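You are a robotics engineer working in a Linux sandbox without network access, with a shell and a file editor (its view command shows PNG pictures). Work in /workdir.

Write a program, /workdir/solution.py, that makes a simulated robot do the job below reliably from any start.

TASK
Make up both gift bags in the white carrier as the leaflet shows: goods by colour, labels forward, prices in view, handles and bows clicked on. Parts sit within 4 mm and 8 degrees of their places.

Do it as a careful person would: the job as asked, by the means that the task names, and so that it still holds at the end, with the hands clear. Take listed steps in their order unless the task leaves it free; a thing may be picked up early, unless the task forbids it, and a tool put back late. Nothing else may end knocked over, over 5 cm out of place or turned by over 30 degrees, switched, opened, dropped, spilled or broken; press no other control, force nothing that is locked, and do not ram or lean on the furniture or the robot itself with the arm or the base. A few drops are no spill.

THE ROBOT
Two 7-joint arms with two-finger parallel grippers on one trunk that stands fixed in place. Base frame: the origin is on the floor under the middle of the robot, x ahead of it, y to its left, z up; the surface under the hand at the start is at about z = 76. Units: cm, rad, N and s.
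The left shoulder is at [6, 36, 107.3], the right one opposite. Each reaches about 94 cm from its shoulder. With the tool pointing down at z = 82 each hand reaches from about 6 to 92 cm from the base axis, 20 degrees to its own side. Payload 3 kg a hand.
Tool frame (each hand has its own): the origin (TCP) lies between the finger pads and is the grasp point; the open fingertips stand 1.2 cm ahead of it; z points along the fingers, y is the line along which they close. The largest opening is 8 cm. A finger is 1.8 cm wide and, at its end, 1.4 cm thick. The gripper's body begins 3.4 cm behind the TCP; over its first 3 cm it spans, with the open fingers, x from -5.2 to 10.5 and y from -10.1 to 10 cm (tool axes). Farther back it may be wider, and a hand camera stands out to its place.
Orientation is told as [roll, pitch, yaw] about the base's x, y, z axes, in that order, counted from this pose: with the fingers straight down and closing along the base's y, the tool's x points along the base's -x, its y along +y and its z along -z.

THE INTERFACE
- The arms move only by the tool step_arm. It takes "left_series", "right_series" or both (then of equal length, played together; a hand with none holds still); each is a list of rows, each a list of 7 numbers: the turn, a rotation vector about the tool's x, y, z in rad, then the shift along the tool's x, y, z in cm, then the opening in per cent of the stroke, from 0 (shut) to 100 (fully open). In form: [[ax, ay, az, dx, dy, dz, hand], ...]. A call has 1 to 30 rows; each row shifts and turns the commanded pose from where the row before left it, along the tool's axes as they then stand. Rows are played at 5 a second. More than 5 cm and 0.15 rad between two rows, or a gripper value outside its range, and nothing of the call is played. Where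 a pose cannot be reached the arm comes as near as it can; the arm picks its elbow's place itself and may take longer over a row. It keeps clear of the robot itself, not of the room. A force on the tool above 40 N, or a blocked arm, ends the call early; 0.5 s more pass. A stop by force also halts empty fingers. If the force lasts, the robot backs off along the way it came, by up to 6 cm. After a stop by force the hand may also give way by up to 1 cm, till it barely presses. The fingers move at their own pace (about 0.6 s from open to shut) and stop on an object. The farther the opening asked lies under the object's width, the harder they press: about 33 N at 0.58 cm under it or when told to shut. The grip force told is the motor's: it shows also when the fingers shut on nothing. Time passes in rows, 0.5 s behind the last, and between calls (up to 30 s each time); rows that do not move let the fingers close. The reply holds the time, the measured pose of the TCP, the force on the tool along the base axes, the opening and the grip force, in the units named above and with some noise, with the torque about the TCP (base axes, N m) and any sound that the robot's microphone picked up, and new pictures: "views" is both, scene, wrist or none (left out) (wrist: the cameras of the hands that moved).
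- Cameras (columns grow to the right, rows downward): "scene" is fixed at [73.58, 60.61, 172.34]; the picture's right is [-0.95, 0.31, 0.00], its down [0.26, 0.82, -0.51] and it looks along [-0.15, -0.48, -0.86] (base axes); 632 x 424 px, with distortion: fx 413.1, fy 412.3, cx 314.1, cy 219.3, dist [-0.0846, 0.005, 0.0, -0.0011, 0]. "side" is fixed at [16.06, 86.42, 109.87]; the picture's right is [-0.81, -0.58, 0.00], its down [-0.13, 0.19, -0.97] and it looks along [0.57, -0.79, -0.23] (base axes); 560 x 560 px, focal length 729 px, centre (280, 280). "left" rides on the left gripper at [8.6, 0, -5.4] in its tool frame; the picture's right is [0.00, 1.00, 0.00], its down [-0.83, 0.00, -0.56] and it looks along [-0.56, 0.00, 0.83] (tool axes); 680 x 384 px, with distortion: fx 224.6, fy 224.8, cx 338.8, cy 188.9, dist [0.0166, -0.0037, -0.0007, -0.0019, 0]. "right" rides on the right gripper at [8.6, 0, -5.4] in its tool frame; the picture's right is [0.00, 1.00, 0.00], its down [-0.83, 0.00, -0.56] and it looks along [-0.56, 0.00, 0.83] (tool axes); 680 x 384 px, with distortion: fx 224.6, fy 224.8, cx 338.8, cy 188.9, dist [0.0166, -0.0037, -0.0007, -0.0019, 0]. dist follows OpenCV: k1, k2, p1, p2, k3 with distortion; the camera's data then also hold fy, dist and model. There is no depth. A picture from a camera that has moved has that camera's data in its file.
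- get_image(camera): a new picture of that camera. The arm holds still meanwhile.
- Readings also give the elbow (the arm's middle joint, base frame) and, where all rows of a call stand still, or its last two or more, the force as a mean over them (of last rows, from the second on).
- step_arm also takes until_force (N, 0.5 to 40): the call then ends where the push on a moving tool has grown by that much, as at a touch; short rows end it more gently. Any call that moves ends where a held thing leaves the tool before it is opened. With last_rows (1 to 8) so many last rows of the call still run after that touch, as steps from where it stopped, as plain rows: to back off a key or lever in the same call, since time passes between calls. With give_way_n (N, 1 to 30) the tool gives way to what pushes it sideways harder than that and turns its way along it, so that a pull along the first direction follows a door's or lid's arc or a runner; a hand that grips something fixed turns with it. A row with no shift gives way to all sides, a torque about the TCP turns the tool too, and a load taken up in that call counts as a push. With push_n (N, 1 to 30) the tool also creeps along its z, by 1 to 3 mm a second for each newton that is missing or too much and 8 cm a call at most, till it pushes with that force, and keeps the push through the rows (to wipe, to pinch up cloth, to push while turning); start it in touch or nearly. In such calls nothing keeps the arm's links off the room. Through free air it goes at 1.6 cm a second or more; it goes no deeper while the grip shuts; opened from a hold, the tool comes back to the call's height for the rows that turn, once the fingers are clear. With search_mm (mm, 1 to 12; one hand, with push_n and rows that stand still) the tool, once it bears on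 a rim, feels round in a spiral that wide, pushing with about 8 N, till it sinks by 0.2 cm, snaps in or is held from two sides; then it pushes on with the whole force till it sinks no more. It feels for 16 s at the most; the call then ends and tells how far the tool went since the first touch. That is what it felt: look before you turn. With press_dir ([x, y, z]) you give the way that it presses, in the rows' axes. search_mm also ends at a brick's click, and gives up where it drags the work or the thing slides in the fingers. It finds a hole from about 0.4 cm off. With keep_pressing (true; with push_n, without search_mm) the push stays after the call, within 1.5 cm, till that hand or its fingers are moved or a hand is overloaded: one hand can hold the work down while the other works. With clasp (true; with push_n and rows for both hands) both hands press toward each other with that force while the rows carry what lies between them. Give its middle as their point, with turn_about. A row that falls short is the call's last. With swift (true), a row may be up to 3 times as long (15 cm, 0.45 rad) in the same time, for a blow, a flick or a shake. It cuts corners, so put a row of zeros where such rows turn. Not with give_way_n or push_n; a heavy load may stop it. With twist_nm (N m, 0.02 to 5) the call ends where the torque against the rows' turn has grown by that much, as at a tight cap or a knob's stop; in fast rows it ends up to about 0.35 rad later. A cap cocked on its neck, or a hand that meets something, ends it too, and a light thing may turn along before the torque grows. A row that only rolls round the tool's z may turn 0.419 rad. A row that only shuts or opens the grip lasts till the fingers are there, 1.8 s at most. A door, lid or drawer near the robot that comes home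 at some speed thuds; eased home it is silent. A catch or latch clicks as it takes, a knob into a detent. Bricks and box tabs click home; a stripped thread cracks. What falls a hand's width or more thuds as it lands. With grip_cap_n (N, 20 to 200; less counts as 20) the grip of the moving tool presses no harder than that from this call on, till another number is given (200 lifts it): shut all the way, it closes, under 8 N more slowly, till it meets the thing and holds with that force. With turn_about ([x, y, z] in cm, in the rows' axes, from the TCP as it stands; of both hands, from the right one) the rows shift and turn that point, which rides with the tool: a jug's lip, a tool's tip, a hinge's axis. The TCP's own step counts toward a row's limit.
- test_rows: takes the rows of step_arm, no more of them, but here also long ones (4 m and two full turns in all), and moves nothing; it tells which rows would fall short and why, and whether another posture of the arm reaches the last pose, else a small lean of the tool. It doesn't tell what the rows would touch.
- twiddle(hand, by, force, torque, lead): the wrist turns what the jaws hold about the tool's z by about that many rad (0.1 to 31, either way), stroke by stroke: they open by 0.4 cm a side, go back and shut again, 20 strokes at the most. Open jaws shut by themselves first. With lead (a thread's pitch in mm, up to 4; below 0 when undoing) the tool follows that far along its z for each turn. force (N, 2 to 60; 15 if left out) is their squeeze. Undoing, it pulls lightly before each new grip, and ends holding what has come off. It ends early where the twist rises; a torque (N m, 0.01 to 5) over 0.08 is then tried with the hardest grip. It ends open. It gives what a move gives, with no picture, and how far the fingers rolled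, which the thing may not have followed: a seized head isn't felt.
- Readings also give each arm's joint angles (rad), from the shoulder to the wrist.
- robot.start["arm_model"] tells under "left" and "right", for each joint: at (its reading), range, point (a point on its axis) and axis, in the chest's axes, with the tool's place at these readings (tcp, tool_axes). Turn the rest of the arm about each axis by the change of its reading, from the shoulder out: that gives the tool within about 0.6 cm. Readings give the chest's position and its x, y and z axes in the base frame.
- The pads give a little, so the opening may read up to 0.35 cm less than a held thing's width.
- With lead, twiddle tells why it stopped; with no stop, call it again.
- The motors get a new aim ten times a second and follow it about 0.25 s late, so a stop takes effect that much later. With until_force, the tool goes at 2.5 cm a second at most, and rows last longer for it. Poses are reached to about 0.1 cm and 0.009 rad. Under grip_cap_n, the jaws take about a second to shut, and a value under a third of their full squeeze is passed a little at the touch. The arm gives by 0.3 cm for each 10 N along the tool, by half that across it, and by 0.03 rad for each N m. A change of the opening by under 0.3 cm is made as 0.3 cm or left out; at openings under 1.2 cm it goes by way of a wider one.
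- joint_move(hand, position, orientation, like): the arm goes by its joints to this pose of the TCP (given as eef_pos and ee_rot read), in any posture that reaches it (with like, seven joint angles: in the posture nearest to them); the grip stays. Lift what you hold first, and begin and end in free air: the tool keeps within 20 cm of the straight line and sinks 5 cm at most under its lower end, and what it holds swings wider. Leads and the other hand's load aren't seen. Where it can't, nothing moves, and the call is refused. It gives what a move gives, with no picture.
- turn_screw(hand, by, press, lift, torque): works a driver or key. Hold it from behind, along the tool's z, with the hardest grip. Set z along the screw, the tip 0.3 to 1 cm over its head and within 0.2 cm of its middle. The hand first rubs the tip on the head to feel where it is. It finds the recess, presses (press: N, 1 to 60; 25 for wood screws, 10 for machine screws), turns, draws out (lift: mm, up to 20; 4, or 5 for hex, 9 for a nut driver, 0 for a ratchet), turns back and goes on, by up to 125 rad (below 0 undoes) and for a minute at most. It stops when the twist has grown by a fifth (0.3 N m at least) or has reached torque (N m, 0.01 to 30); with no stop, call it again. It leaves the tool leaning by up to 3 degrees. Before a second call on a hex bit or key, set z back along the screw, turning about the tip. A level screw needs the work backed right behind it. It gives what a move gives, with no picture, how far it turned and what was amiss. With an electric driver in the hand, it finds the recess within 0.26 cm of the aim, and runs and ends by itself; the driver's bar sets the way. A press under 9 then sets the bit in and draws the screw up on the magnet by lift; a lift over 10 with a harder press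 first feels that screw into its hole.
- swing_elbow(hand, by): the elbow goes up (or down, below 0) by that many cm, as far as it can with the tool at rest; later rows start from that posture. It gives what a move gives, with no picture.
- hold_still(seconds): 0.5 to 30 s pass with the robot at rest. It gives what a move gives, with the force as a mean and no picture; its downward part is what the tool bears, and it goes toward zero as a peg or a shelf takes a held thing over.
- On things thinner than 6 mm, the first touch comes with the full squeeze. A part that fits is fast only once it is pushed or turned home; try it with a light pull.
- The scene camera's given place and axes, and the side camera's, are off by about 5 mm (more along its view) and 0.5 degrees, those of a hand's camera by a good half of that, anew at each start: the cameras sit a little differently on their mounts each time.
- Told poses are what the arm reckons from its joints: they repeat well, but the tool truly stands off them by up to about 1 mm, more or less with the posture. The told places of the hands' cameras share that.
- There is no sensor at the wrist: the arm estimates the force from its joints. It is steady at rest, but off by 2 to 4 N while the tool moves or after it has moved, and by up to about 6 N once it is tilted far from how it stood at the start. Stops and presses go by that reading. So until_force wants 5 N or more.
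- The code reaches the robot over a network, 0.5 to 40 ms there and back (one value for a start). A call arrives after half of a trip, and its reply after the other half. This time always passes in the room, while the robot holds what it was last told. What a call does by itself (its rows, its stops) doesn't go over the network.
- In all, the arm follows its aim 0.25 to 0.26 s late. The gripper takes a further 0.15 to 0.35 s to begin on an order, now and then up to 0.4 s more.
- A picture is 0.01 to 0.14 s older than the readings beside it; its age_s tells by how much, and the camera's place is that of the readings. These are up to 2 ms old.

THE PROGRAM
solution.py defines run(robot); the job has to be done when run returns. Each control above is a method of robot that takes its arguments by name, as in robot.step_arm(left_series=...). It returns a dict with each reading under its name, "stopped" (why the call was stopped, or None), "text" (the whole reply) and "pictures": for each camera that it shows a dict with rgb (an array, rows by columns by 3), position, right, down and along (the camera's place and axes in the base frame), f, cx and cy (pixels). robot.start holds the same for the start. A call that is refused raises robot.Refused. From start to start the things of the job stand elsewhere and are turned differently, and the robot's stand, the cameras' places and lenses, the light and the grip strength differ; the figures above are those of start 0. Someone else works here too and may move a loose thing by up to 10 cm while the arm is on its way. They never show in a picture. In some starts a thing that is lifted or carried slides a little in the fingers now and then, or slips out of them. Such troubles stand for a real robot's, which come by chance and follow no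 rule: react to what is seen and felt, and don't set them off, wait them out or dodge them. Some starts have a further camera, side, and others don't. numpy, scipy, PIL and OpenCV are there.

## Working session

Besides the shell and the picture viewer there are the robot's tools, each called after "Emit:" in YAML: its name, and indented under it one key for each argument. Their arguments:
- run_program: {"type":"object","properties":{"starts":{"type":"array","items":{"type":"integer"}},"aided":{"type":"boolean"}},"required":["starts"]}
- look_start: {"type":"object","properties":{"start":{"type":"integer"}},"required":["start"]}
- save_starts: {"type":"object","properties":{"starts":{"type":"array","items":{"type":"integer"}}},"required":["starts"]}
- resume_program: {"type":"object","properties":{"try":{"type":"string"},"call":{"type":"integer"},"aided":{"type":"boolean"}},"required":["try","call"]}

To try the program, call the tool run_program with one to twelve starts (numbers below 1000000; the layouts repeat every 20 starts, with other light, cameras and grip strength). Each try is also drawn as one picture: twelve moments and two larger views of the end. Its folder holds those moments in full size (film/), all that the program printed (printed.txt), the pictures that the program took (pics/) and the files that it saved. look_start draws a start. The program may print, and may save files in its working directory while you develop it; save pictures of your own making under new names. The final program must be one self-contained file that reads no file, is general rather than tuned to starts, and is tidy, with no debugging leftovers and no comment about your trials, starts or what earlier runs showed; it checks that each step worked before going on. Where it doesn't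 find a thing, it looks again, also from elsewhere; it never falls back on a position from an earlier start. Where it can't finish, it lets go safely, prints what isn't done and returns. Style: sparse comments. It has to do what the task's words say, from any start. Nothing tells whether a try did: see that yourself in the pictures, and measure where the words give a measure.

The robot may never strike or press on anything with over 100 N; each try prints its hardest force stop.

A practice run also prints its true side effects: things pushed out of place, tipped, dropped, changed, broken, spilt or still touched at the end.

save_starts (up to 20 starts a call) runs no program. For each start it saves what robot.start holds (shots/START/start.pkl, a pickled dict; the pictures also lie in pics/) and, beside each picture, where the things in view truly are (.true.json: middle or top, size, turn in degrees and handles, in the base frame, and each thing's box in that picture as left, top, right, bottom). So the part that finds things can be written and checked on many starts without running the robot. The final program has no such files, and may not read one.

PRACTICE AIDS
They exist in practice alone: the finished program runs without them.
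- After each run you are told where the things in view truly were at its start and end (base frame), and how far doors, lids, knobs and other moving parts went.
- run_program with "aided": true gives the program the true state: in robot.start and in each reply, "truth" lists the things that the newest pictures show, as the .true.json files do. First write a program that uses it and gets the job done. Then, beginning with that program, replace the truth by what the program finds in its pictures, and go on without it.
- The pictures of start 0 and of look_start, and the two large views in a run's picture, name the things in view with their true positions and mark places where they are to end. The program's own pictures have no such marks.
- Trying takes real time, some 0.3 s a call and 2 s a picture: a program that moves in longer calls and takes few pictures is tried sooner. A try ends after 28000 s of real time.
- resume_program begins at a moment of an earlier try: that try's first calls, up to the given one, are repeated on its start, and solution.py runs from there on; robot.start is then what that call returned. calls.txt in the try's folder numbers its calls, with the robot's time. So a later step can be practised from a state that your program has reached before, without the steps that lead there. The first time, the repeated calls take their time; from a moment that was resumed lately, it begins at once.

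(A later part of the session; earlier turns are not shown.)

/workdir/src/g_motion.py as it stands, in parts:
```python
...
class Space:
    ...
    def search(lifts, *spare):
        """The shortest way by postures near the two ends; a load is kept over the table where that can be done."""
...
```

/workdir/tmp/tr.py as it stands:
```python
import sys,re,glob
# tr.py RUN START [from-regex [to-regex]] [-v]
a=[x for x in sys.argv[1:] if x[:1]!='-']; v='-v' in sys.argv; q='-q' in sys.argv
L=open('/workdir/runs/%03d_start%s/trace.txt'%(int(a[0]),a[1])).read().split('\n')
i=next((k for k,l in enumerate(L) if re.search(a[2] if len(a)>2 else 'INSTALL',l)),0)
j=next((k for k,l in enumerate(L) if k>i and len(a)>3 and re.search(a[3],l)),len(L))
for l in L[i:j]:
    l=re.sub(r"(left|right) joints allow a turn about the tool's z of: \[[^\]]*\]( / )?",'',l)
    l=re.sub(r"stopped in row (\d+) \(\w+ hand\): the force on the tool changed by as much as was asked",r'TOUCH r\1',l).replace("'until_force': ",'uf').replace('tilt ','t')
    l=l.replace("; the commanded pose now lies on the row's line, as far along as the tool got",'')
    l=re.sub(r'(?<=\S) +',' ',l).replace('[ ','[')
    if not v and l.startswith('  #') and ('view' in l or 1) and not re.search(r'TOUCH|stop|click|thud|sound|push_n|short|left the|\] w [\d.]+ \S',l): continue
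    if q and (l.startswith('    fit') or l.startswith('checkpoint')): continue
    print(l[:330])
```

```bash
cd /workdir && python tmp/tr.py 40 215 "PURPLE BOW INSTALL" "ORANGE BOW INSTALL" | cut -c1-220 | sed -n 1,70p; python tmp/tr.py 40 215 "PURPLE BOW INSTALL" "ORANGE BOW INSTALL" -v | grep -E "#(28[5-9]|29[0-9]) " | cut -c1-200
```

```text
PURPLE BOW INSTALL
checkpoint 208
 purple bow inspect
    find purple bow False s0.53 err [0.03 -0.06 0.05] yaw 0.5 t84.0/80
    fit [66, 67, 68, 69, 70] purple bow s0.58/0.59 n460 d [0.11 -0.00 -0.01|-1.3 -0.0 -0.6] err [0.05 0.04 0.04] yaw 0.5 t82.7/80 
 purple bow fetch left pass c4.8 w1.8 [0.00 0.49 0.05|0.0 78.2 -90.0]
    fit [71] purple bow s0.69 n96 d [-0.07 0.02 -0.02|-0.0 0.3 -0.0] err [0.01 -0.02 0.07] yaw 0.8 t82.7/80 
 purple bow hand_over left pass c3.4 w1.8 [-0.04 0.44 0.07|-0.8 78.5 -90.8]
    fit [72, 73, 74] purple bow s0.56/0.56 n156 d [-0.09 -0.09 0.28|0.4 3.3 2.5] err [0.13 -0.05 0.17] yaw 2.5 t12.0/10 
    fit [75, 76] purple bow s0.47 n73 d [-0.04 0.03 0.03|-0.1 -0.0 -0.0] err [0.08 -0.04 0.2 ] yaw 2.4 t12.0/10 
 purple bow seat
    fit [77, 78, 79, 80] purple bow s0.42/0.45/0.44/0.42 n213 d [-0.03 -0.25 -0.17|-0.1 -2.2 -5.3] err [0.06 -0.13 0.1 ] yaw -2.8 t2.6/10 
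    fit [77, 78, 79, 80] purple handle s0.76/0.77/0.76 n627 d [-0.05 -0.02 -0.04|-0.2 -0.1 0.2] err [-0.09 -0.11 -0.04] yaw 0.6 t0.1/0 
    fit clip ['0.38', '0.50', '0.46'] d [-0.08 -0.43 -0.12|0.6 0.1 -0.1] err [-0.41 -0.09 -0.02] yaw -2.9 t2.4/10
  #264 586.4 r 10 {uf6} [65.99 14.02 105.25] F [-0.3 0.5 1.1] w 3.31 TOUCH r4
   height 0.71
  #268 591.6 r 7 {uf6} [66.13 14.09 105.21] F [0.1 0.7 0.8] w 3.31 TOUCH r7
   height 0.68
  #272 596.1 r 7 {uf6} [65.74 13.99 105.78] F [0.3 0.9 1.8] w 3.31 TOUCH r5
   height 1.25
  #276 600.8 r 7 {uf6} [65.88 14.07 105.78] F [-0.8 -1.4 1.9] w 3.31 TOUCH r5
   height 1.24
  #282 608.4 r 9 {uf6} [65.94 13.96 105.03] F [0.9 0.1 2.5] w 3.31 TOUCH r5
   height 0.49
  #287 614.4 r 9 {uf6} [66.14 14.04 104.85] F [-0.5 -0.1 3.1] w 3.31 TOUCH r5
   height 0.31
  #288 617.2 r 11 {uf13} [66.01 14.04 104.52] F [-1.4 0. 4.1] w 3.31 TOUCH r11
  #289 620.1 r 15 {uf21} [66.09 14.02 104.6 ] F [0.6 0.5 4.9] w 3.31 TOUCH r12
  #290 624.0 r 20 {uf31} [66.09 13.98 104.58] F [-2.1 0.3 5.9] w 3.31 TOUCH r17
   !! seat Trouble the purple bow did not go in
 purple bow seat
    fit [81, 82, 83, 84] purple bow s0.51/0.46/0.48/0.51 n251 d [0.05 0.05 0.10|-5.8 -0.0 1.9] err [-0.35 -0.22 0.11] yaw -2.4 t6.1/9 
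    fit [81, 82, 83, 84] purple handle s0.36/0.45/0.57/0.57 n498 d [-0.26 -0.60 0.76|-7.8 -0.2 -2.4] err [0.27 -0.01 -0.09] yaw -0.8 t7.8/11 
    fit clip ['0.48', '0.51', '0.48'] d [-0.12 0.02 -0.02|0.1 0.4 -0.6] err [-0.36 -0.12 0.09] yaw -3.0 t6.0/9
   !! seat Astray the purple handle has moved
 purple handle seek
    fit [85, 86, 87] carrier s0.72/0.70 n961 d [0.04 -0.13 -0.09|0.0 0.0 -0.1] err [-0.15 -0.12 0.03] yaw 0.3 t0.0/0 
    fit [85, 86, 87] purple tote s0.17/0.26/0.27 n697 d [-0.00 0.00 -0.00|0.0 0.0 0.0] err [2.69 -0.16 -0.96] yaw 1.3 t0.0/11 LOST
    fit [87, 86, 89, 85, 90, 92, 88, 91] leaflet s0.97/0.97 n991 d [0.01 -0.00 0.05|0.1 0.2 -0.1] 
    fit [85, 91, 90, 86, 87, 92, 88, 89] carrier s0.66/0.63 n3438 d [0.00 0.06 0.07|-0.0 -0.1 0.1] err [-0.08 -0.11 0.1 ] yaw 0.3 t0.1/0 
    fit [86, 89, 92, 91, 90, 88, 85] flag s0.91/0.92 n779 d [-0.04 -0.00 0.09|-0.2 0.1 -0.8] err [-0.14 -0.09 0.24] yaw 0.2 t2.9/3 
    fit [86, 89, 92, 90, 88, 91, 85, 87] flag s0.94/0.94 n809 d [-0.03 0.03 0.09|0.7 0.1 0.7] err [-0.15 -0.11 0.21] yaw 0.4 t3.0/3 
    fit [87, 92, 86, 88, 91] purple mist s0.74/0.72 n620 d [0.07 -0.14 0.06|0.3 0.2 2.6] err [-0.11 -0.13 0.27] yaw 1.7 t0.2/0 
    fit [87, 92, 88, 91] orange mist s0.75/0.74 n557 d [0.35 -0.10 -0.06|0.2 -0.4 0.3] err [-0.11 -0.37 0.17] yaw -0.2 t0.2/0 
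    fit [91, 87, 92, 88] purple gel s0.63/0.66 n234 d [0.21 0.00 0.04|0.2 0.0 -0.1] err [-0.01 -0.3 0.18] yaw -2.4 t0.7/0 
    fit [87, 92, 88, 86, 91] orange gel s0.71/0.71 n206 d [0.19 -0.08 -0.03|-0.3 0.1 1.3] err [-0.05 -0.26 0.11] yaw 0.5 t0.5/0 
    fit [86, 90, 85, 88, 92, 89, 87] purple pouf s0.91/0.91 n384 d [0.04 -0.05 0.01|0.3 0.1 -0.1] err [-0.13 -0.16 0.09] yaw 1.1 t0.1/0 
    fit [86, 90, 92, 89, 85, 88, 91, 87] orange pouf s0.82/0.82 n323 d [0.06 0.03 -0.03|0.4 0.0 1.1] err [-0.08 -0.09 0.04] yaw 0.1 t0.4/0 
    fit [87, 86, 92, 91, 90, 85, 88] purple handle s0.38/0.50/0.72 n1060 d [-0.35 -0.92 0.93|-10.4 -0.6 -1.8] err [-0.12 -0.01 0.06] yaw -0.2 t10.4/11 
    fit [91, 87, 86, 92, 88, 90] orange bow s0.51/0.51 n211 d [0.06 0.03 -0.02|-1.3 -0.2 1.1] err [-0.06 -0.15 0.04] yaw -0.1 t84.1/82 
 purple bow put_down
 purple bow rest
   !! rest Trouble no free way for the purple bow
  #332 748.9 r 30 {uf6} [65.98 14.08 106.4 ] F [0.3 0.5 0.7] w 3.27 TOUCH r6
  #333 750.1 r 30 {uf6} [66.03 14.05 106.38] F [0.1 0.1 2.6] w 3.27 TOUCH r3
 = purple bow [0.37 -0.68 1.05|4.7 0.0 3.4] False real 1250s
PURPLE HANDLE INSTALL
checkpoint 335
 purple handle seek
    fit [93, 94, 95, 96, 97] carrier s0.70/0.59 n1257 d [0.02 -0.05 -0.08|0.4 0.0 -0.1] err [-0.13 -0.14 0.02] yaw 0.2 t0.4/0 
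    fit [93, 94, 95, 96, 97] purple tote s0.22/0.37/0.41 n1720 d [-0.00 -0.00 -0.00|0.0 0.0 0.0] err [2.68 -0.17 -0.97] yaw 1.2 t0.4/11 LOST
    fit [101, 103, 97, 95, 99, 100, 94, 93] leaflet s0.95/0.95 n621 d [0.00 -0.01 0.02|0.0 -0.1 0.1] 
    fit [94, 104, 103, 96, 111, 112, 100, 101] carrier s0.64/0.58 n3180 d [-0.04 0.08 0.06|-0.1 -0.1 0.1] err [-0.06 -0.08 0.09] yaw 0.4 t0.3/0 
    fit [93, 95, 101, 97, 99, 103, 105, 104] flag s0.93/0.94 n928 d [0.01 -0.02 0.05|0.4 -0.0 0.0] err [-0.15 -0.1 0.3 ] yaw 0.3 t2.5/3 
    fit [93, 95, 101, 99, 105, 100, 103, 97] flag s0.94/0.95 n812 d [-0.01 -0.01 0.07|0.1 0.3 -0.4] err [-0.15 -0.1 0.29] yaw -0.1 t2.9/3 
    fit [109, 113, 108, 111, 110, 106, 107, 112] purple mist s0.65/0.64 n1035 d [-0.06 0.15 -0.06|-0.2 -0.2 -2.1] err [0.04 -0.07 0.21] yaw -0.5 t0.1/0 
    fit [108, 109, 113, 107, 106, 111, 110, 105] orange mist s0.68/0.69 n1234 d [-0.33 0.10 0.07|-0.2 0.2 0.4] err [-0.03 -0.04 0.24] yaw 0.1 t0.3/0 
    fit [108, 106, 107, 113, 109, 110, 111, 104] purple gel s0.57/0.57 n793 d [-0.21 -0.03 -0.03|-0.3 0.1 0.4] err [-0.02 -0.09 0.16] yaw -2.0 t0.8/0 
    fit [107, 113, 109, 106, 108, 111, 110, 105] orange gel s0.63/0.64 n777 d [-0.20 0.08 0.05|0.1 0.2 -0.5] err [0.04 -0.07 0.15] yaw -0.0 t0.2/0 
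    fit [95, 100, 93, 94, 98, 105, 102, 101] purple pouf s0.91/0.90 n459 d [0.02 0.01 -0.01|0.0 0.2 0.5] err [-0.12 -0.18 0.07] yaw 1.6 t0.1/0 
  #285 612.0 r 5 {uf6} [66.12 14.02 105.03] F [-1.1 1.3 3.7] w 3.31 
  #286 612.9 r 2 {uf6} [66.11 14. 105.11] F [-1.3 0.5 1. ] w 3.31 
  #287 614.4 r 9 {uf6} [66.14 14.04 104.85] F [-0.5 -0.1 3.1] w 3.31 TOUCH r5
  #288 617.2 r 11 {uf13} [66.01 14.04 104.52] F [-1.4 0. 4.1] w 3.31 TOUCH r11
  #289 620.1 r 15 {uf21} [66.09 14.02 104.6 ] F [0.6 0.5 4.9] w 3.31 TOUCH r12
  #290 624.0 r 20 {uf31} [66.09 13.98 104.58] F [-2.1 0.3 5.9] w 3.31 TOUCH r17
  #291 625.6 r 5 [66.08 14.02 104.59] F [-1.2 1. 4. ] w 3.31 
  #292 627.9 r 9 [66.12 14.05 105.42] F [0.1 0.9 -0.6] w 3.31 
  #293 629.8 r 7 {uf12} [66.05 14.07 104.76] F [-0.9 -0.5 6.1] w 3.31 
  #294 631.5 r 6 [66.11 14.04 107.99] F [-0.6 -0.8 -1.6] w 3.31 
  #295 632.6 r 3 [66.1 14.03 107.96] F [-0.6 -0.7 -1.5] w 3.31 
  #296 636.5 l 16 [40.04 44.02 112.04] F [-0.5 0.1 -1.1] w 7.98 
  #297 637.8 r 4 [65.96 14.11 108.13] F [-0.2 -0.5 0.1] w 3.31 
  #298 view 81 r
  #299 642.1 l 18 [62.95 22.24 111.09] F [-5.1 1.4 -2. ] w 7.98 
```

```bash
cd /workdir && cat tmp/bf5_0.txt tmp/bf5_1.txt | sort -n | grep -E "040_" | cut -c1-200; wc -l tmp/bf5_*.txt; cat tmp/bf5_0.txt tmp/bf5_1.txt | python -c "
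import sys,re,numpy as np
R=[]
for l in sys.stdin:
    m=re.search(r'\| \[(.*?)\] y(-?\d+) t(\d+)/(\d+)',l)
    if m: R.append([int(l.split()[0])]+[float(x) for x in m[1].split()]+[int(m[2]),int(m[3]),int(m[4])])
R=np.array(R); print(len(R)); print(R[:,1:5].mean(0).round(2),R[:,1:5].std(0).round(2))
print(R[(np.abs(R[:,1])>0.25)|(np.abs(R[:,4])>4)])
"
```

```text
135 040_start200 p ok 1 0.58/0.85@0.0 0.61/0.84@0.0 0.57/0.85@0.0 0.49/0.55@-0.9 0.34/0.53@1.0 | [-0.2 -0.3 -0.1] y1 t7/6
136 040_start201 p NO 2 0.47/0.78@0.0 0.51/0.78@0.0 0.48/0.80@0.0 0.42/0.45@-0.8 0.36/0.45@1.1 | [ 0.  -0.2 -0. ] y-1 t5/6
137 040_start201 p NO 2 0.33/0.61@-0.0 0.32/0.61@-0.0 0.30/0.58@0.0 0.19/0.24@-0.4 0.48/0.73@1.0 | [ 0.3 -0.   0. ] y-4 t9/12
138 040_start201 p NO 2 0.39/0.60@-0.0 0.36/0.61@-0.1 0.32/0.27@0.2 0.27/0.41@-0.4 0.45/0.76@0.9 | [0.1 0.  0.1] y-2 t10/11
139 040_start201 p NO 2 0.40/0.62@-0.1 0.43/0.62@-0.1 0.43/0.72@0.7 0.26/0.37@-0.3 0.50/0.68@0.8 | [-0.1 -0.1 -0.1] y-4 t12/11
140 040_start201 p NO 2 0.40/0.55@-0.0 0.39/0.60@-0.1 0.40/0.67@0.7 0.28/0.46@-0.3 0.45/0.74@0.8 | [ 0.1 -0.1  0.1] y-2 t10/11
141 040_start204 p ok 1 0.67/0.90@0.0 0.70/0.90@0.0 0.65/0.93@0.1 0.56/0.65@-0.9 0.44/0.49@1.1 | [-0.  -0.1 -0. ] y-0 t1/1
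142 040_start205 p ok 1 0.59/0.94@0.0 0.63/0.92@0.0 0.58/0.95@0.0 0.48/0.63@-0.8 0.39/0.62@1.0 | [-0.3 -0.1 -0.1] y0 t3/2
143 040_start207 p ok 1 0.70/0.88@-0.0 0.68/0.88@-0.0 0.70/0.90@-0.0 0.46/0.63@-0.9 0.45/0.56@0.9 | [-0.1 -0.1  0. ] y1 t6/6
144 040_start207 o ok 1 0.60/0.91@-0.0 0.58/0.91@-0.0 0.59/0.91@0.0 0.39/0.59@-0.9 0.41/0.51@1.0 | [-0.1  0.1 -0. ] y-0 t3/3
145 040_start209 p ok 3 0.69/0.98@0.0 0.69/0.98@0.0 0.70/0.98@0.0 0.47/0.60@-0.9 0.63/0.85@0.1 | [-0.  -0.1  0.1] y-2 t8/10
146 040_start215 p NO 6 0.56/0.94@0.1 0.58/0.95@0.1 0.54/0.95@0.1 0.37/0.67@-0.8 0.49/0.58@1.0 | [-0.2 -0.1 -0. ] y-0 t6/10
147 040_start215 p NO 0 0.62/0.98@0.0 0.59/0.98@0.0 0.58/0.98@0.0 0.37/0.64@-1.0 0.38/0.44@0.7 | [-0.2 -0.1  0.1] y-1 t8/9
148 040_start218 p ok 1 0.65/0.87@0.0 0.63/0.87@-0.0 0.66/0.87@0.0 0.51/0.50@-0.9 0.48/0.67@0.2 | [-0.1 -0.1  0.1] y2 t9/8
149 040_start219 p ok 3 0.47/0.98@0.0 0.47/0.96@0.0 0.46/0.99@0.1 0.48/0.61@-0.9 0.42/0.62@1.0 | [-0.   0.1  0. ] y-0 t3/2
   75 tmp/bf5_0.txt
   75 tmp/bf5_1.txt
  150 total
150
[-0.06 -0.08  0.02  0.21] [0.11 0.1  0.07 1.62]
[[ 1.60e+01 -3.00e-01 -1.00e-01  1.00e-01  1.00e+00  5.00e+00  5.00e+00]
 [ 7.20e+01 -1.00e-01 -2.00e-01 -1.00e-01  6.00e+00  1.00e+01  7.00e+00]
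 [ 1.42e+02 -3.00e-01 -1.00e-01 -1.00e-01  0.00e+00  3.00e+00  2.00e+00]
 [ 1.09e+02 -3.00e-01 -2.00e-01 -0.00e+00  1.00e+00  2.00e+00  5.00e+00]
 [ 1.37e+02  3.00e-01 -0.00e+00  0.00e+00 -4.00e+00  9.00e+00  1.20e+01]]
```

```bash
cd /workdir && python tmp/tr.py 40 209 "ORANGE HANDLE INSTALL" "PURPLE BOW INSTALL" -q | cut -c1-200 | head -50; cat src/g_motion.py
```

```text
ORANGE HANDLE INSTALL
 orange handle fetch right seat c1.5 w0.5 [-0.04 0.00 15.80|180.0 7.5 0.0]
 orange handle seat
   DROP orange handle [83.13 -25.87 87.21|-0.0 0.1 -90.0]
  #160 344.3 r 2 [83.15 -25.83 103.06] F [1.9 0.1 -0.5] w 2.19 heard: thud
   !! seat Trouble forced drop
  #165 351.2 r 6 [82.91 -26.52 109.12] F [0.5 0.8 -1.5] w 2.4 right hand out of reach, approached as far as the arm can: row 5 (row 5: the arm is stretched; short by 1.3 cm and 0.0 rad)
 orange handle seek
    find orange handle True s0.74 [82.45 -25.66 77.66|89.0 5.8 -94.5] err [-0.03 0.08 0. ] yaw -0.5 t89.0/90
 orange handle inspect
    find orange handle True s0.75 [82.44 -25.64 77.81|89.8 5.4 -93.8] err [-0.04 0.01 0.04] yaw 0.2 t89.8/90
 orange handle fetch right pass c9.6 w0.5 [-7.10 0.90 0.60|90.0 90.0 0.0]
 orange handle hand_over right pass c4.5 w0.5 [-7.12 0.97 0.53|131.6 89.7 41.5]
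   !! hand_over Trouble no free way for the orange handle
 orange handle hand_over right pass c4.5 w0.5 [-7.12 0.97 0.53|131.6 89.7 41.5]
   !! hand_over Trouble no free way for the orange handle
 orange handle hand_over right pass c4.5 w0.5 [-7.12 0.97 0.53|131.6 89.7 41.5]
   !! hand_over Trouble no free way for the orange handle
 orange handle put_down
 orange handle rest
 = orange handle [16.02 8.46 -5.58|90.2 5.3 -3.7] False real 916s
ORANGE HANDLE INSTALL
 orange handle seek
    find orange handle True s0.78 [82.47 -25.77 77.21|90.3 0.2 -94.1] err [-0. 0.02 0.07] yaw -0.1 t90.3/90
 orange handle inspect
    find orange handle True s0.77 [82.46 -25.73 77.14|90.1 -0.3 -93.7] err [-0.03 0. 0.03] yaw 0.3 t90.1/90
 orange handle fetch right pass c9.8 w0.5 [7.10 1.09 3.16|0.0 75.0 -90.0]
 orange handle hand_over right pass c4.5 w0.5 [7.06 1.12 3.15|-0.7 75.0 -90.4]
   !! hand_over Trouble no free way for the orange handle
 orange handle hand_over right pass c4.5 w0.5 [7.06 1.12 3.15|-0.7 75.0 -90.4]
   !! hand_over Trouble no free way for the orange handle
 orange handle hand_over right pass c4.5 w0.5 [7.06 1.12 3.15|-0.7 75.0 -90.4]
   !! hand_over Trouble no free way for the orange handle
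 orange handle hand_over right pass c4.5 w0.5 [7.06 1.12 3.15|-0.7 75.0 -90.4]
   !! hand_over Trouble no free way for the orange handle
 orange handle hand_over right pass c4.5 w0.5 [7.06 1.12 3.15|-0.7 75.0 -90.4]
   !! hand_over Trouble no free way for the orange handle
 orange handle put_down
 orange handle rest
  #314 677.4 r 12 {uf6} [78.92 -32.64 78.43] F [0.3 0.7 1.2] w 0.42 TOUCH r9
 = orange handle [16.16 8.58 -6.23|90.5 -0.1 -3.9] False real 1100s
ORANGE HANDLE INSTALL
 orange handle seek
    find orange handle True s0.79 [82.36 -25.74 77.23|90.5 0.2 -93.7] err [-0.02 -0.01 0.06] yaw 0.3 t90.5/90
 orange handle inspect
    find orange handle True s0.80 [82.34 -25.71 77.08|89.6 0.1 -93.3] err [-0.05 -0.04 0.03] yaw 0.7 t89.6/90
 orange handle fetch right pass c10.2 w0.5 [7.10 1.09 3.16|0.0 75.0 -90.0]
 orange handle hand_over right pass c4.5 w0.5 [7.04 1.23 3.08|-0.1 75.1 -89.8]
   !! hand_over Trouble no free way for the orange handle
 orange handle hand_over right pass c4.5 w0.5 [7.04 1.23 3.08|-0.1 75.1 -89.8]


# ---------------------------------------------------------------- moving the arms

class Trouble(Exception):
    """A step did not go as meant."""


class Arm:
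    def __init__(self, name):
        self.name, self.side, self.lens = name, 1 if name == "left" else -1, Lens()
        self.home = upright(40, 44 * self.side, 112, 0) @ DOWN
        self.opening = 8.0
        self.aim = self.pose = self.joints = self.width = self.squeeze = self.force = self.other = None
        self.load = self.grip = self.grasp = None

    def disown(self):
        if self.load.holder is self:
            self.load.squash(1)
            self.load.holder = None
        self.load = None

    def bodies(self):
        return [(fingers(round(self.width, 1)), self.pose), (PALM, self.pose)]


def links(hand, q):
    """Tool frames, and the centres of balls that fill the arm behind the hand."""
    T, points, axes = chain(hand, q)
    elbow, wrist, across = points[:, 3], points[:, 5], axes[:, 5]
    balls = [wrist + t * (elbow - wrist) + s * 6 * (1 - t) * across for t in (0, 0.2, 0.4) for s in (-1, 0, 1)]
    balls += [wrist + t * (elbow - wrist) for t in (0.6, 0.8, 1)] + [(wrist + T[:, :3, 3] - 20.7 * T[:, :3, 2]) / 2]
    return T, np.stack(balls, 1)


def bulk_of(hand, q):
    """Centres of balls that fill a whole arm, down to its foot."""
    shoulder, elbow = chain(hand, q[None])[1][0, [0, 3]]
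    foot = shoulder + (2, -2 * np.sign(shoulder[1]), -32)
    return np.vstack([links(hand, q[None])[1][0], np.linspace(shoulder, elbow, 5)[1:-1], np.linspace(foot, foot + 32 * EZ, 6)])


def strain(q):
    """How awkward postures are: near a joint's end, or with the forearm rolled far."""
    near = np.clip(0.5 - np.minimum(q - JOINT_LOW, JOINT_HIGH - q), 0, None)
    return 10 * (near ** 2).sum(-1) + 0.25 * q[..., 4] ** 2 + 0.3 * q[..., 2] ** 2


class Space:
    """All that one arm has to keep clear of, as points."""
    BALL = 6.5

    def __init__(self, things, arm, other=None):
        """The other arm is given as its tool frame, posture and opening."""
        self.arm, clouds = arm, [apply(t.pose, t.shape.skin) for t in things]
        self.balls = None
        if other:
            clouds += [apply(other[0], shape.skin) for shape in (PALM, fingers(round(other[2], 1)))]
            self.balls = bulk_of(arm.other.name, other[1])
        self.points = np.vstack(clouds)
        self.tree = cKDTree(self.points)

    def near(self, T, shape):
        return self.points[self.tree.query_ball_point(apply(T, shape.middle), shape.radius + 2, return_sorted=False)]

    def room(self, T, shape):
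        """The clearance of a body, up to 3 cm."""
        room = min(shape.clearance(T, self.near(T, shape)), apply(T, shape.corners)[:, 2].min() - TABLE)
        if self.balls is not None:
            room = min(room, shape.clearance(T, self.balls, self.BALL + 4) - self.BALL - 1)
        return room

    def least(self, shape, frames, need):
        """What a body has to spare, beyond the clearance needed, at the tightest of these frames; else zero."""
        spare = np.inf
        for T in frames:
            spare = min(spare, self.room(T, shape) - need)
            if spare <= 0:
                return 0
        return spare

    def ball_room(self, balls):
        room = np.minimum(self.tree.query(balls, distance_upper_bound=self.BALL + 5)[0], balls[..., 2] - TABLE)
        if self.balls is not None:
            room = np.minimum(room, np.linalg.norm(balls[..., None, :] - self.balls, axis=-1).min(-1) - self.BALL - 2)
        return room - self.BALL

    def arm_room(self, q):
        return self.ball_room(links(self.arm.name, q)[1]).min(1)

    def hand_room(self, T, opening, load=None, sag=0):
        """The clearance of the hand and its load (shape, grip), also if that should slide down by the sag."""
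        room = min(self.room(T, PALM), self.room(T, fingers(round(opening, 1))))
        if load:
            room = min(room, self.room(T @ load[1], load[0]))
        if load and sag > 1:
            room = min(room, self.room(shift(0, 0, -sag) @ T @ load[1], load[0]) + 1)
        return room


def pace(frames):
    """The running count of rows that a chain of frames needs."""
    far = np.linalg.norm(np.diff(frames[:, :3, 3], axis=0), axis=1) / 4.0
    wide = np.linalg.norm(rotvec(frames[:-1, :3, :3].transpose(0, 2, 1) @ frames[1:, :3, :3]), axis=1) / 0.125
    return np.r_[0, np.cumsum(np.maximum(far, wide) + 1e-6)]


def eased(rows):
    """Fractions of the way for a move of so many rows, with a gentle start and end."""
    steps = np.ones(int(rows) + 2)
    steps[[0, -1]] = 0.5
    return np.cumsum(steps) / steps.sum()


def between(A, B, fractions):
    turning = rotvec(inv(A) @ B)
    return [frame(A[:3, 3] + f * (B[:3, 3] - A[:3, 3]), A[:3, :3] @ spin(f * turning)) for f in fractions]


def route(arm, goal, posture, space, brink):
    """Tool frames to the goal along straight legs in joint space that touch nothing, or None."""
    load, opening = arm.load and (arm.load.shape, arm.grip), max(arm.opening, arm.width)
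    ends, stances = np.array([arm.aim, goal]), np.array([arm.joints, posture])
    rooms = np.minimum([space.hand_room(T, opening, load) for T in ends], space.arm_room(stances))
    if rooms[1] < -0.3:
        return None
    rooms = np.minimum(rooms, [space.hand_room(T, opening, load) for T in chain(arm.name, stances)[0]])

    def free(q, margin, sag):
        """Whether the postures of a leg keep the margin; less is asked on the first and last bit of the whole way."""
        frames = chain(arm.name, q)[0]
        places, corners = frames[:, None, :3, 3], frames[[0, -1], :3, 3]
        along = np.linalg.norm(corners - ends[:, :3, 3], axis=1) + np.linalg.norm(places - corners, axis=2)
        need = (np.minimum(rooms, margin / 2) - 0.15 + margin / 10 * along).min(1).clip(None, margin)
        sags = np.linalg.norm((places - ends[:, :3, 3])[..., :2], axis=2).min(1).clip(0, sag)
        return (space.arm_room(q) >= need).all() and all(
            space.hand_room(frames[i], opening, load, sags[i]) >= need[i] for i in np.argsort(np.arange(len(q)) % 4))

    def leg(a, b, margin, sag):
        fine = np.linspace(0, 1, 40)
        rows = pace(chain(arm.name, a + fine[:, None] * (b - a))[0])
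        along = lambda fractions: a + np.interp(fractions * rows[-1], rows, fine)[:, None] * (b - a)
        if free(along(np.linspace(0, 1, int(2 * rows[-1]) + 3)), margin, sag):
            return list(chain(arm.name, along(eased(rows[-1] * 2 / margin)))[0])

    def search(lifts, *spare):
        """The shortest way by postures near the two ends; a load is kept over the table where that can be done."""
        stops = [postures(arm.name, [arm.home])[0][0]]
        for T, q in zip(ends, stances):
            frames = np.array([moved(T, by) for by in (*lifts, -9 * T[:3, 2], -5 * T[:3, 2])])
            stops += list(solve_arm(arm.name, frames, np.tile(q, (len(frames), 1)), 15)[0])
        stops, legs = np.array([*stances, *(q for q in stops if free(q[None], *spare))]), {}
        lengths = np.linalg.norm((stops[:, None] - stops) * (2.5, 2.5, 1, 2, 0.7, 1, 0.7), axis=2) + 0.05
        lengths += bool(load) * np.clip(brink + 4 - chain(arm.name, stops)[0][:, 0, 3], 0, 5)
        for _ in range(400):
            before, way = dijkstra(lengths, indices=0, return_predecessors=True)[1], [1]
            while way[0] > 0:
                way.insert(0, before[way[0]])
            if way[0] < 0:
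                break
            pairs = list(zip(way, way[1:]))
            for i, j in pairs[:1] + pairs[:0:-1]:
                legs[i, j] = legs.get((i, j)) or leg(stops[i], stops[j], *spare)
                if not legs[i, j]:
                    lengths[i, j] = lengths[j, i] = np.inf
                    break
            else:
                return [T for pair in pairs for T in legs[pair]][:-1] + [goal]

    usual = [(0, 0, 6), (0, 0, 14), (-10, 0, 5), (-12, 0, 14), (-22, 8 * arm.side, 22), (0, 0, 19), (0, 0, 24)]
    wider = usual + list(itertools.product((-12, -5, 0), (-8, 0, 8), (3, 10)))
    tries = [(usual, 2.0, 3)] + [(wider, 1.2, 3)] * bool(load) + [(wider, 1.2, 0)]
    return next(filter(None, (search(*terms) for terms in tries)), None)


class Rig:
    """The two arms, their cameras, and the things known to be about them."""
    SHORT = "the pose was not reached"

    def __init__(self, robot):
        self.robot, self.things, self.fences, self.overview, self.clicks = robot, [], [], [], 0
        self.brink = 0.0
        self.left, self.right = self.arms = [Arm(h) for h in HANDS]
        self.left.other, self.right.other = self.right, self.left
        self.read(robot.start)
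        for arm in self.arms:
            arm.aim = arm.pose

    def read(self, reply):
        self.reply = reply
        self.clicks += sum(line.count("click") + line.count("snap") for line in reply["text"].splitlines() if "heard" in line)
        for arm in self.arms:
            R = Rotation.from_euler("xyz", reply[arm.name + "_ee_rot"]).as_matrix() @ DOWN[:3, :3]
            arm.pose, arm.joints = frame(reply[arm.name + "_eef_pos"], R), np.array(reply[arm.name + "_joint angles"])
            arm.width, arm.squeeze = reply[arm.name + "_grip_width"], reply[arm.name + "_grasp_force"]
            arm.force = np.array(reply[arm.name + "_ft_force"])
            if arm.load:
                arm.load.pose = arm.pose @ arm.grip

    def call(self, control, **arguments):
        try:
            self.read(getattr(self.robot, control)(**{k: v for k, v in arguments.items() if v is not None}))
        except self.robot.Refused as refusal:
            raise Trouble(f"the robot refused a move: {refusal}") from None

    def known(self, *but):
        return [t for t in self.things if t.pose is not None and t not in but]

    def space(self, arm, *but, alone=False, also=()):
        other = None if alone else (arm.other.pose, arm.other.joints, arm.other.width)
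        return Space([*self.known(arm.load, *but), *self.fences, *also], arm, other)

    @contextmanager
    def wary(self, solids, pose=np.eye(4)):
        """Keeps the arms out of a space in which anything may stand."""
        self.fences.append(Thing("unknown", None, pose, Shape(solids, step=2.5)))
        try:
            yield
        finally:
            self.fences.pop()

    def play(self, arm, path, still=0, **options):
        """Leads the tool through these frames; returns why it stopped early, or None."""
        frames = [arm.aim]
        for T in path:
            count = int(np.divide(apart(frames[-1], T), (4.8, 8.3)).max()) + 1
            frames += between(frames[-1], T, np.arange(1, count + 1) / count)
        frames += frames[-1:] * still
        rows = [[*rotvec(D), *D[:3, 3], arm.opening / 0.08] for D in (inv(A) @ B for A, B in zip(frames, frames[1:]))]
        for i in range(0, len(rows), 30):
            self.call("step_arm", **{arm.name + "_series": np.array(rows[i:i + 30]).tolist()}, **options)
            arm.aim = frames[min(i + 30, len(rows))]
            far, wide = apart(arm.pose, arm.aim)
            if self.reply["stopped"] or far > 1.5 or wide > 5:
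                arm.aim = arm.pose
                return self.reply["stopped"] or self.SHORT
        return None

    def slide(self, arm, goal, speed=10.0, **options):
        """A straight move at so many cm a second."""
        far, wide = apart(arm.aim, goal)
        return self.play(arm, between(arm.aim, goal, eased(max(5 * far / speed, wide / 6))), **options)

    def creep(self, arm, goal, speed=4.0, **options):
        """A straight move that makes up for how far the tool now stands from its aim."""
        return self.slide(arm, goal @ inv(arm.pose) @ arm.aim, speed, **options)

    def fell_short(self, stop):
        """Whether a move ended for want of reach, and not at a touch."""
        return bool(stop) and "reach" in stop

    def must(self, stop):
        if stop:
            raise Trouble(stop)

    def reach(self, arm, goal, posture=None, still=2):
        """Moves round all that is known, if there is a way; tells whether there was."""
        if np.less(apart(arm.aim, goal), (0.01, 0.1)).all():
            return True
        if np.less(apart(arm.aim, goal), (0.6, 3)).all():
            return not self.slide(arm, goal, 3)
        if posture is None:
            posture = next((q[0] for q, ok in (postures(arm.name, [goal], m) for m in (0.08, 0.02)) if ok[0]), None)
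        for again in (False, True):
            path = posture is not None and route(arm, goal, posture, self.space(arm), self.brink)
            if not path:
                return False
            stop = self.play(arm, path, still)
            if not stop or again or not self.fell_short(stop):
                break
            with suppress(Trouble):
                self.call("swing_elbow", hand=arm.name, by=20)
        self.must(not self.fell_short(stop) and stop)
        return not stop

    def park(self, arm):
        if not self.reach(arm, arm.home, still=0):
            return False
        easy = postures(arm.name, [arm.home])[0][0]
        for share in (1, 0.5, 1):
            if np.abs(arm.joints - easy).max() > 0.7 and not arm.load:
                like = arm.joints + share * (easy - arm.joints)
                with suppress(Trouble):
                    self.call("joint_move", hand=arm.name, position=arm.home[:3, 3].tolist(), orientation=[0, 0, 0],
                              like=like.tolist())
                    arm.aim = arm.pose
        return True

    def clear(self, arm):
        """Sends the other hand home; this one goes first if it is in the way."""
        return self.park(arm.other) or self.park(arm) and self.park(arm.other)

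    def withdraw(self):
        """Sends the empty hands home, in whichever order works."""
        for arm in self.arms * 2:
            if not arm.load:
                self.park(arm)

    def set_jaws(self, arm, opening, **options):
        arm.opening = float(np.clip(opening, 0, 8))
        return self.play(arm, [], 2, **options)

    def shoot(self, arm):
        picture = self.robot.get_image(camera=arm.name)["pictures"][arm.name]
        return View(picture, arm.lens, arm.bodies()[:1] + arm.other.bodies())


def facing(eye, target, roll=0.0, raised=0.0):
    """The tool frame whose camera looks from the eye to the target, seen so many degrees clear of the fingers."""
    along = unit(np.subtract(target, eye))
    right = unit(np.cross(EZ, along))
    return frame(eye, np.array([right, np.cross(along, right), along]).T) @ turn(EZ, roll) @ turn(EX, -raised) @ inv(CAMERA)
```

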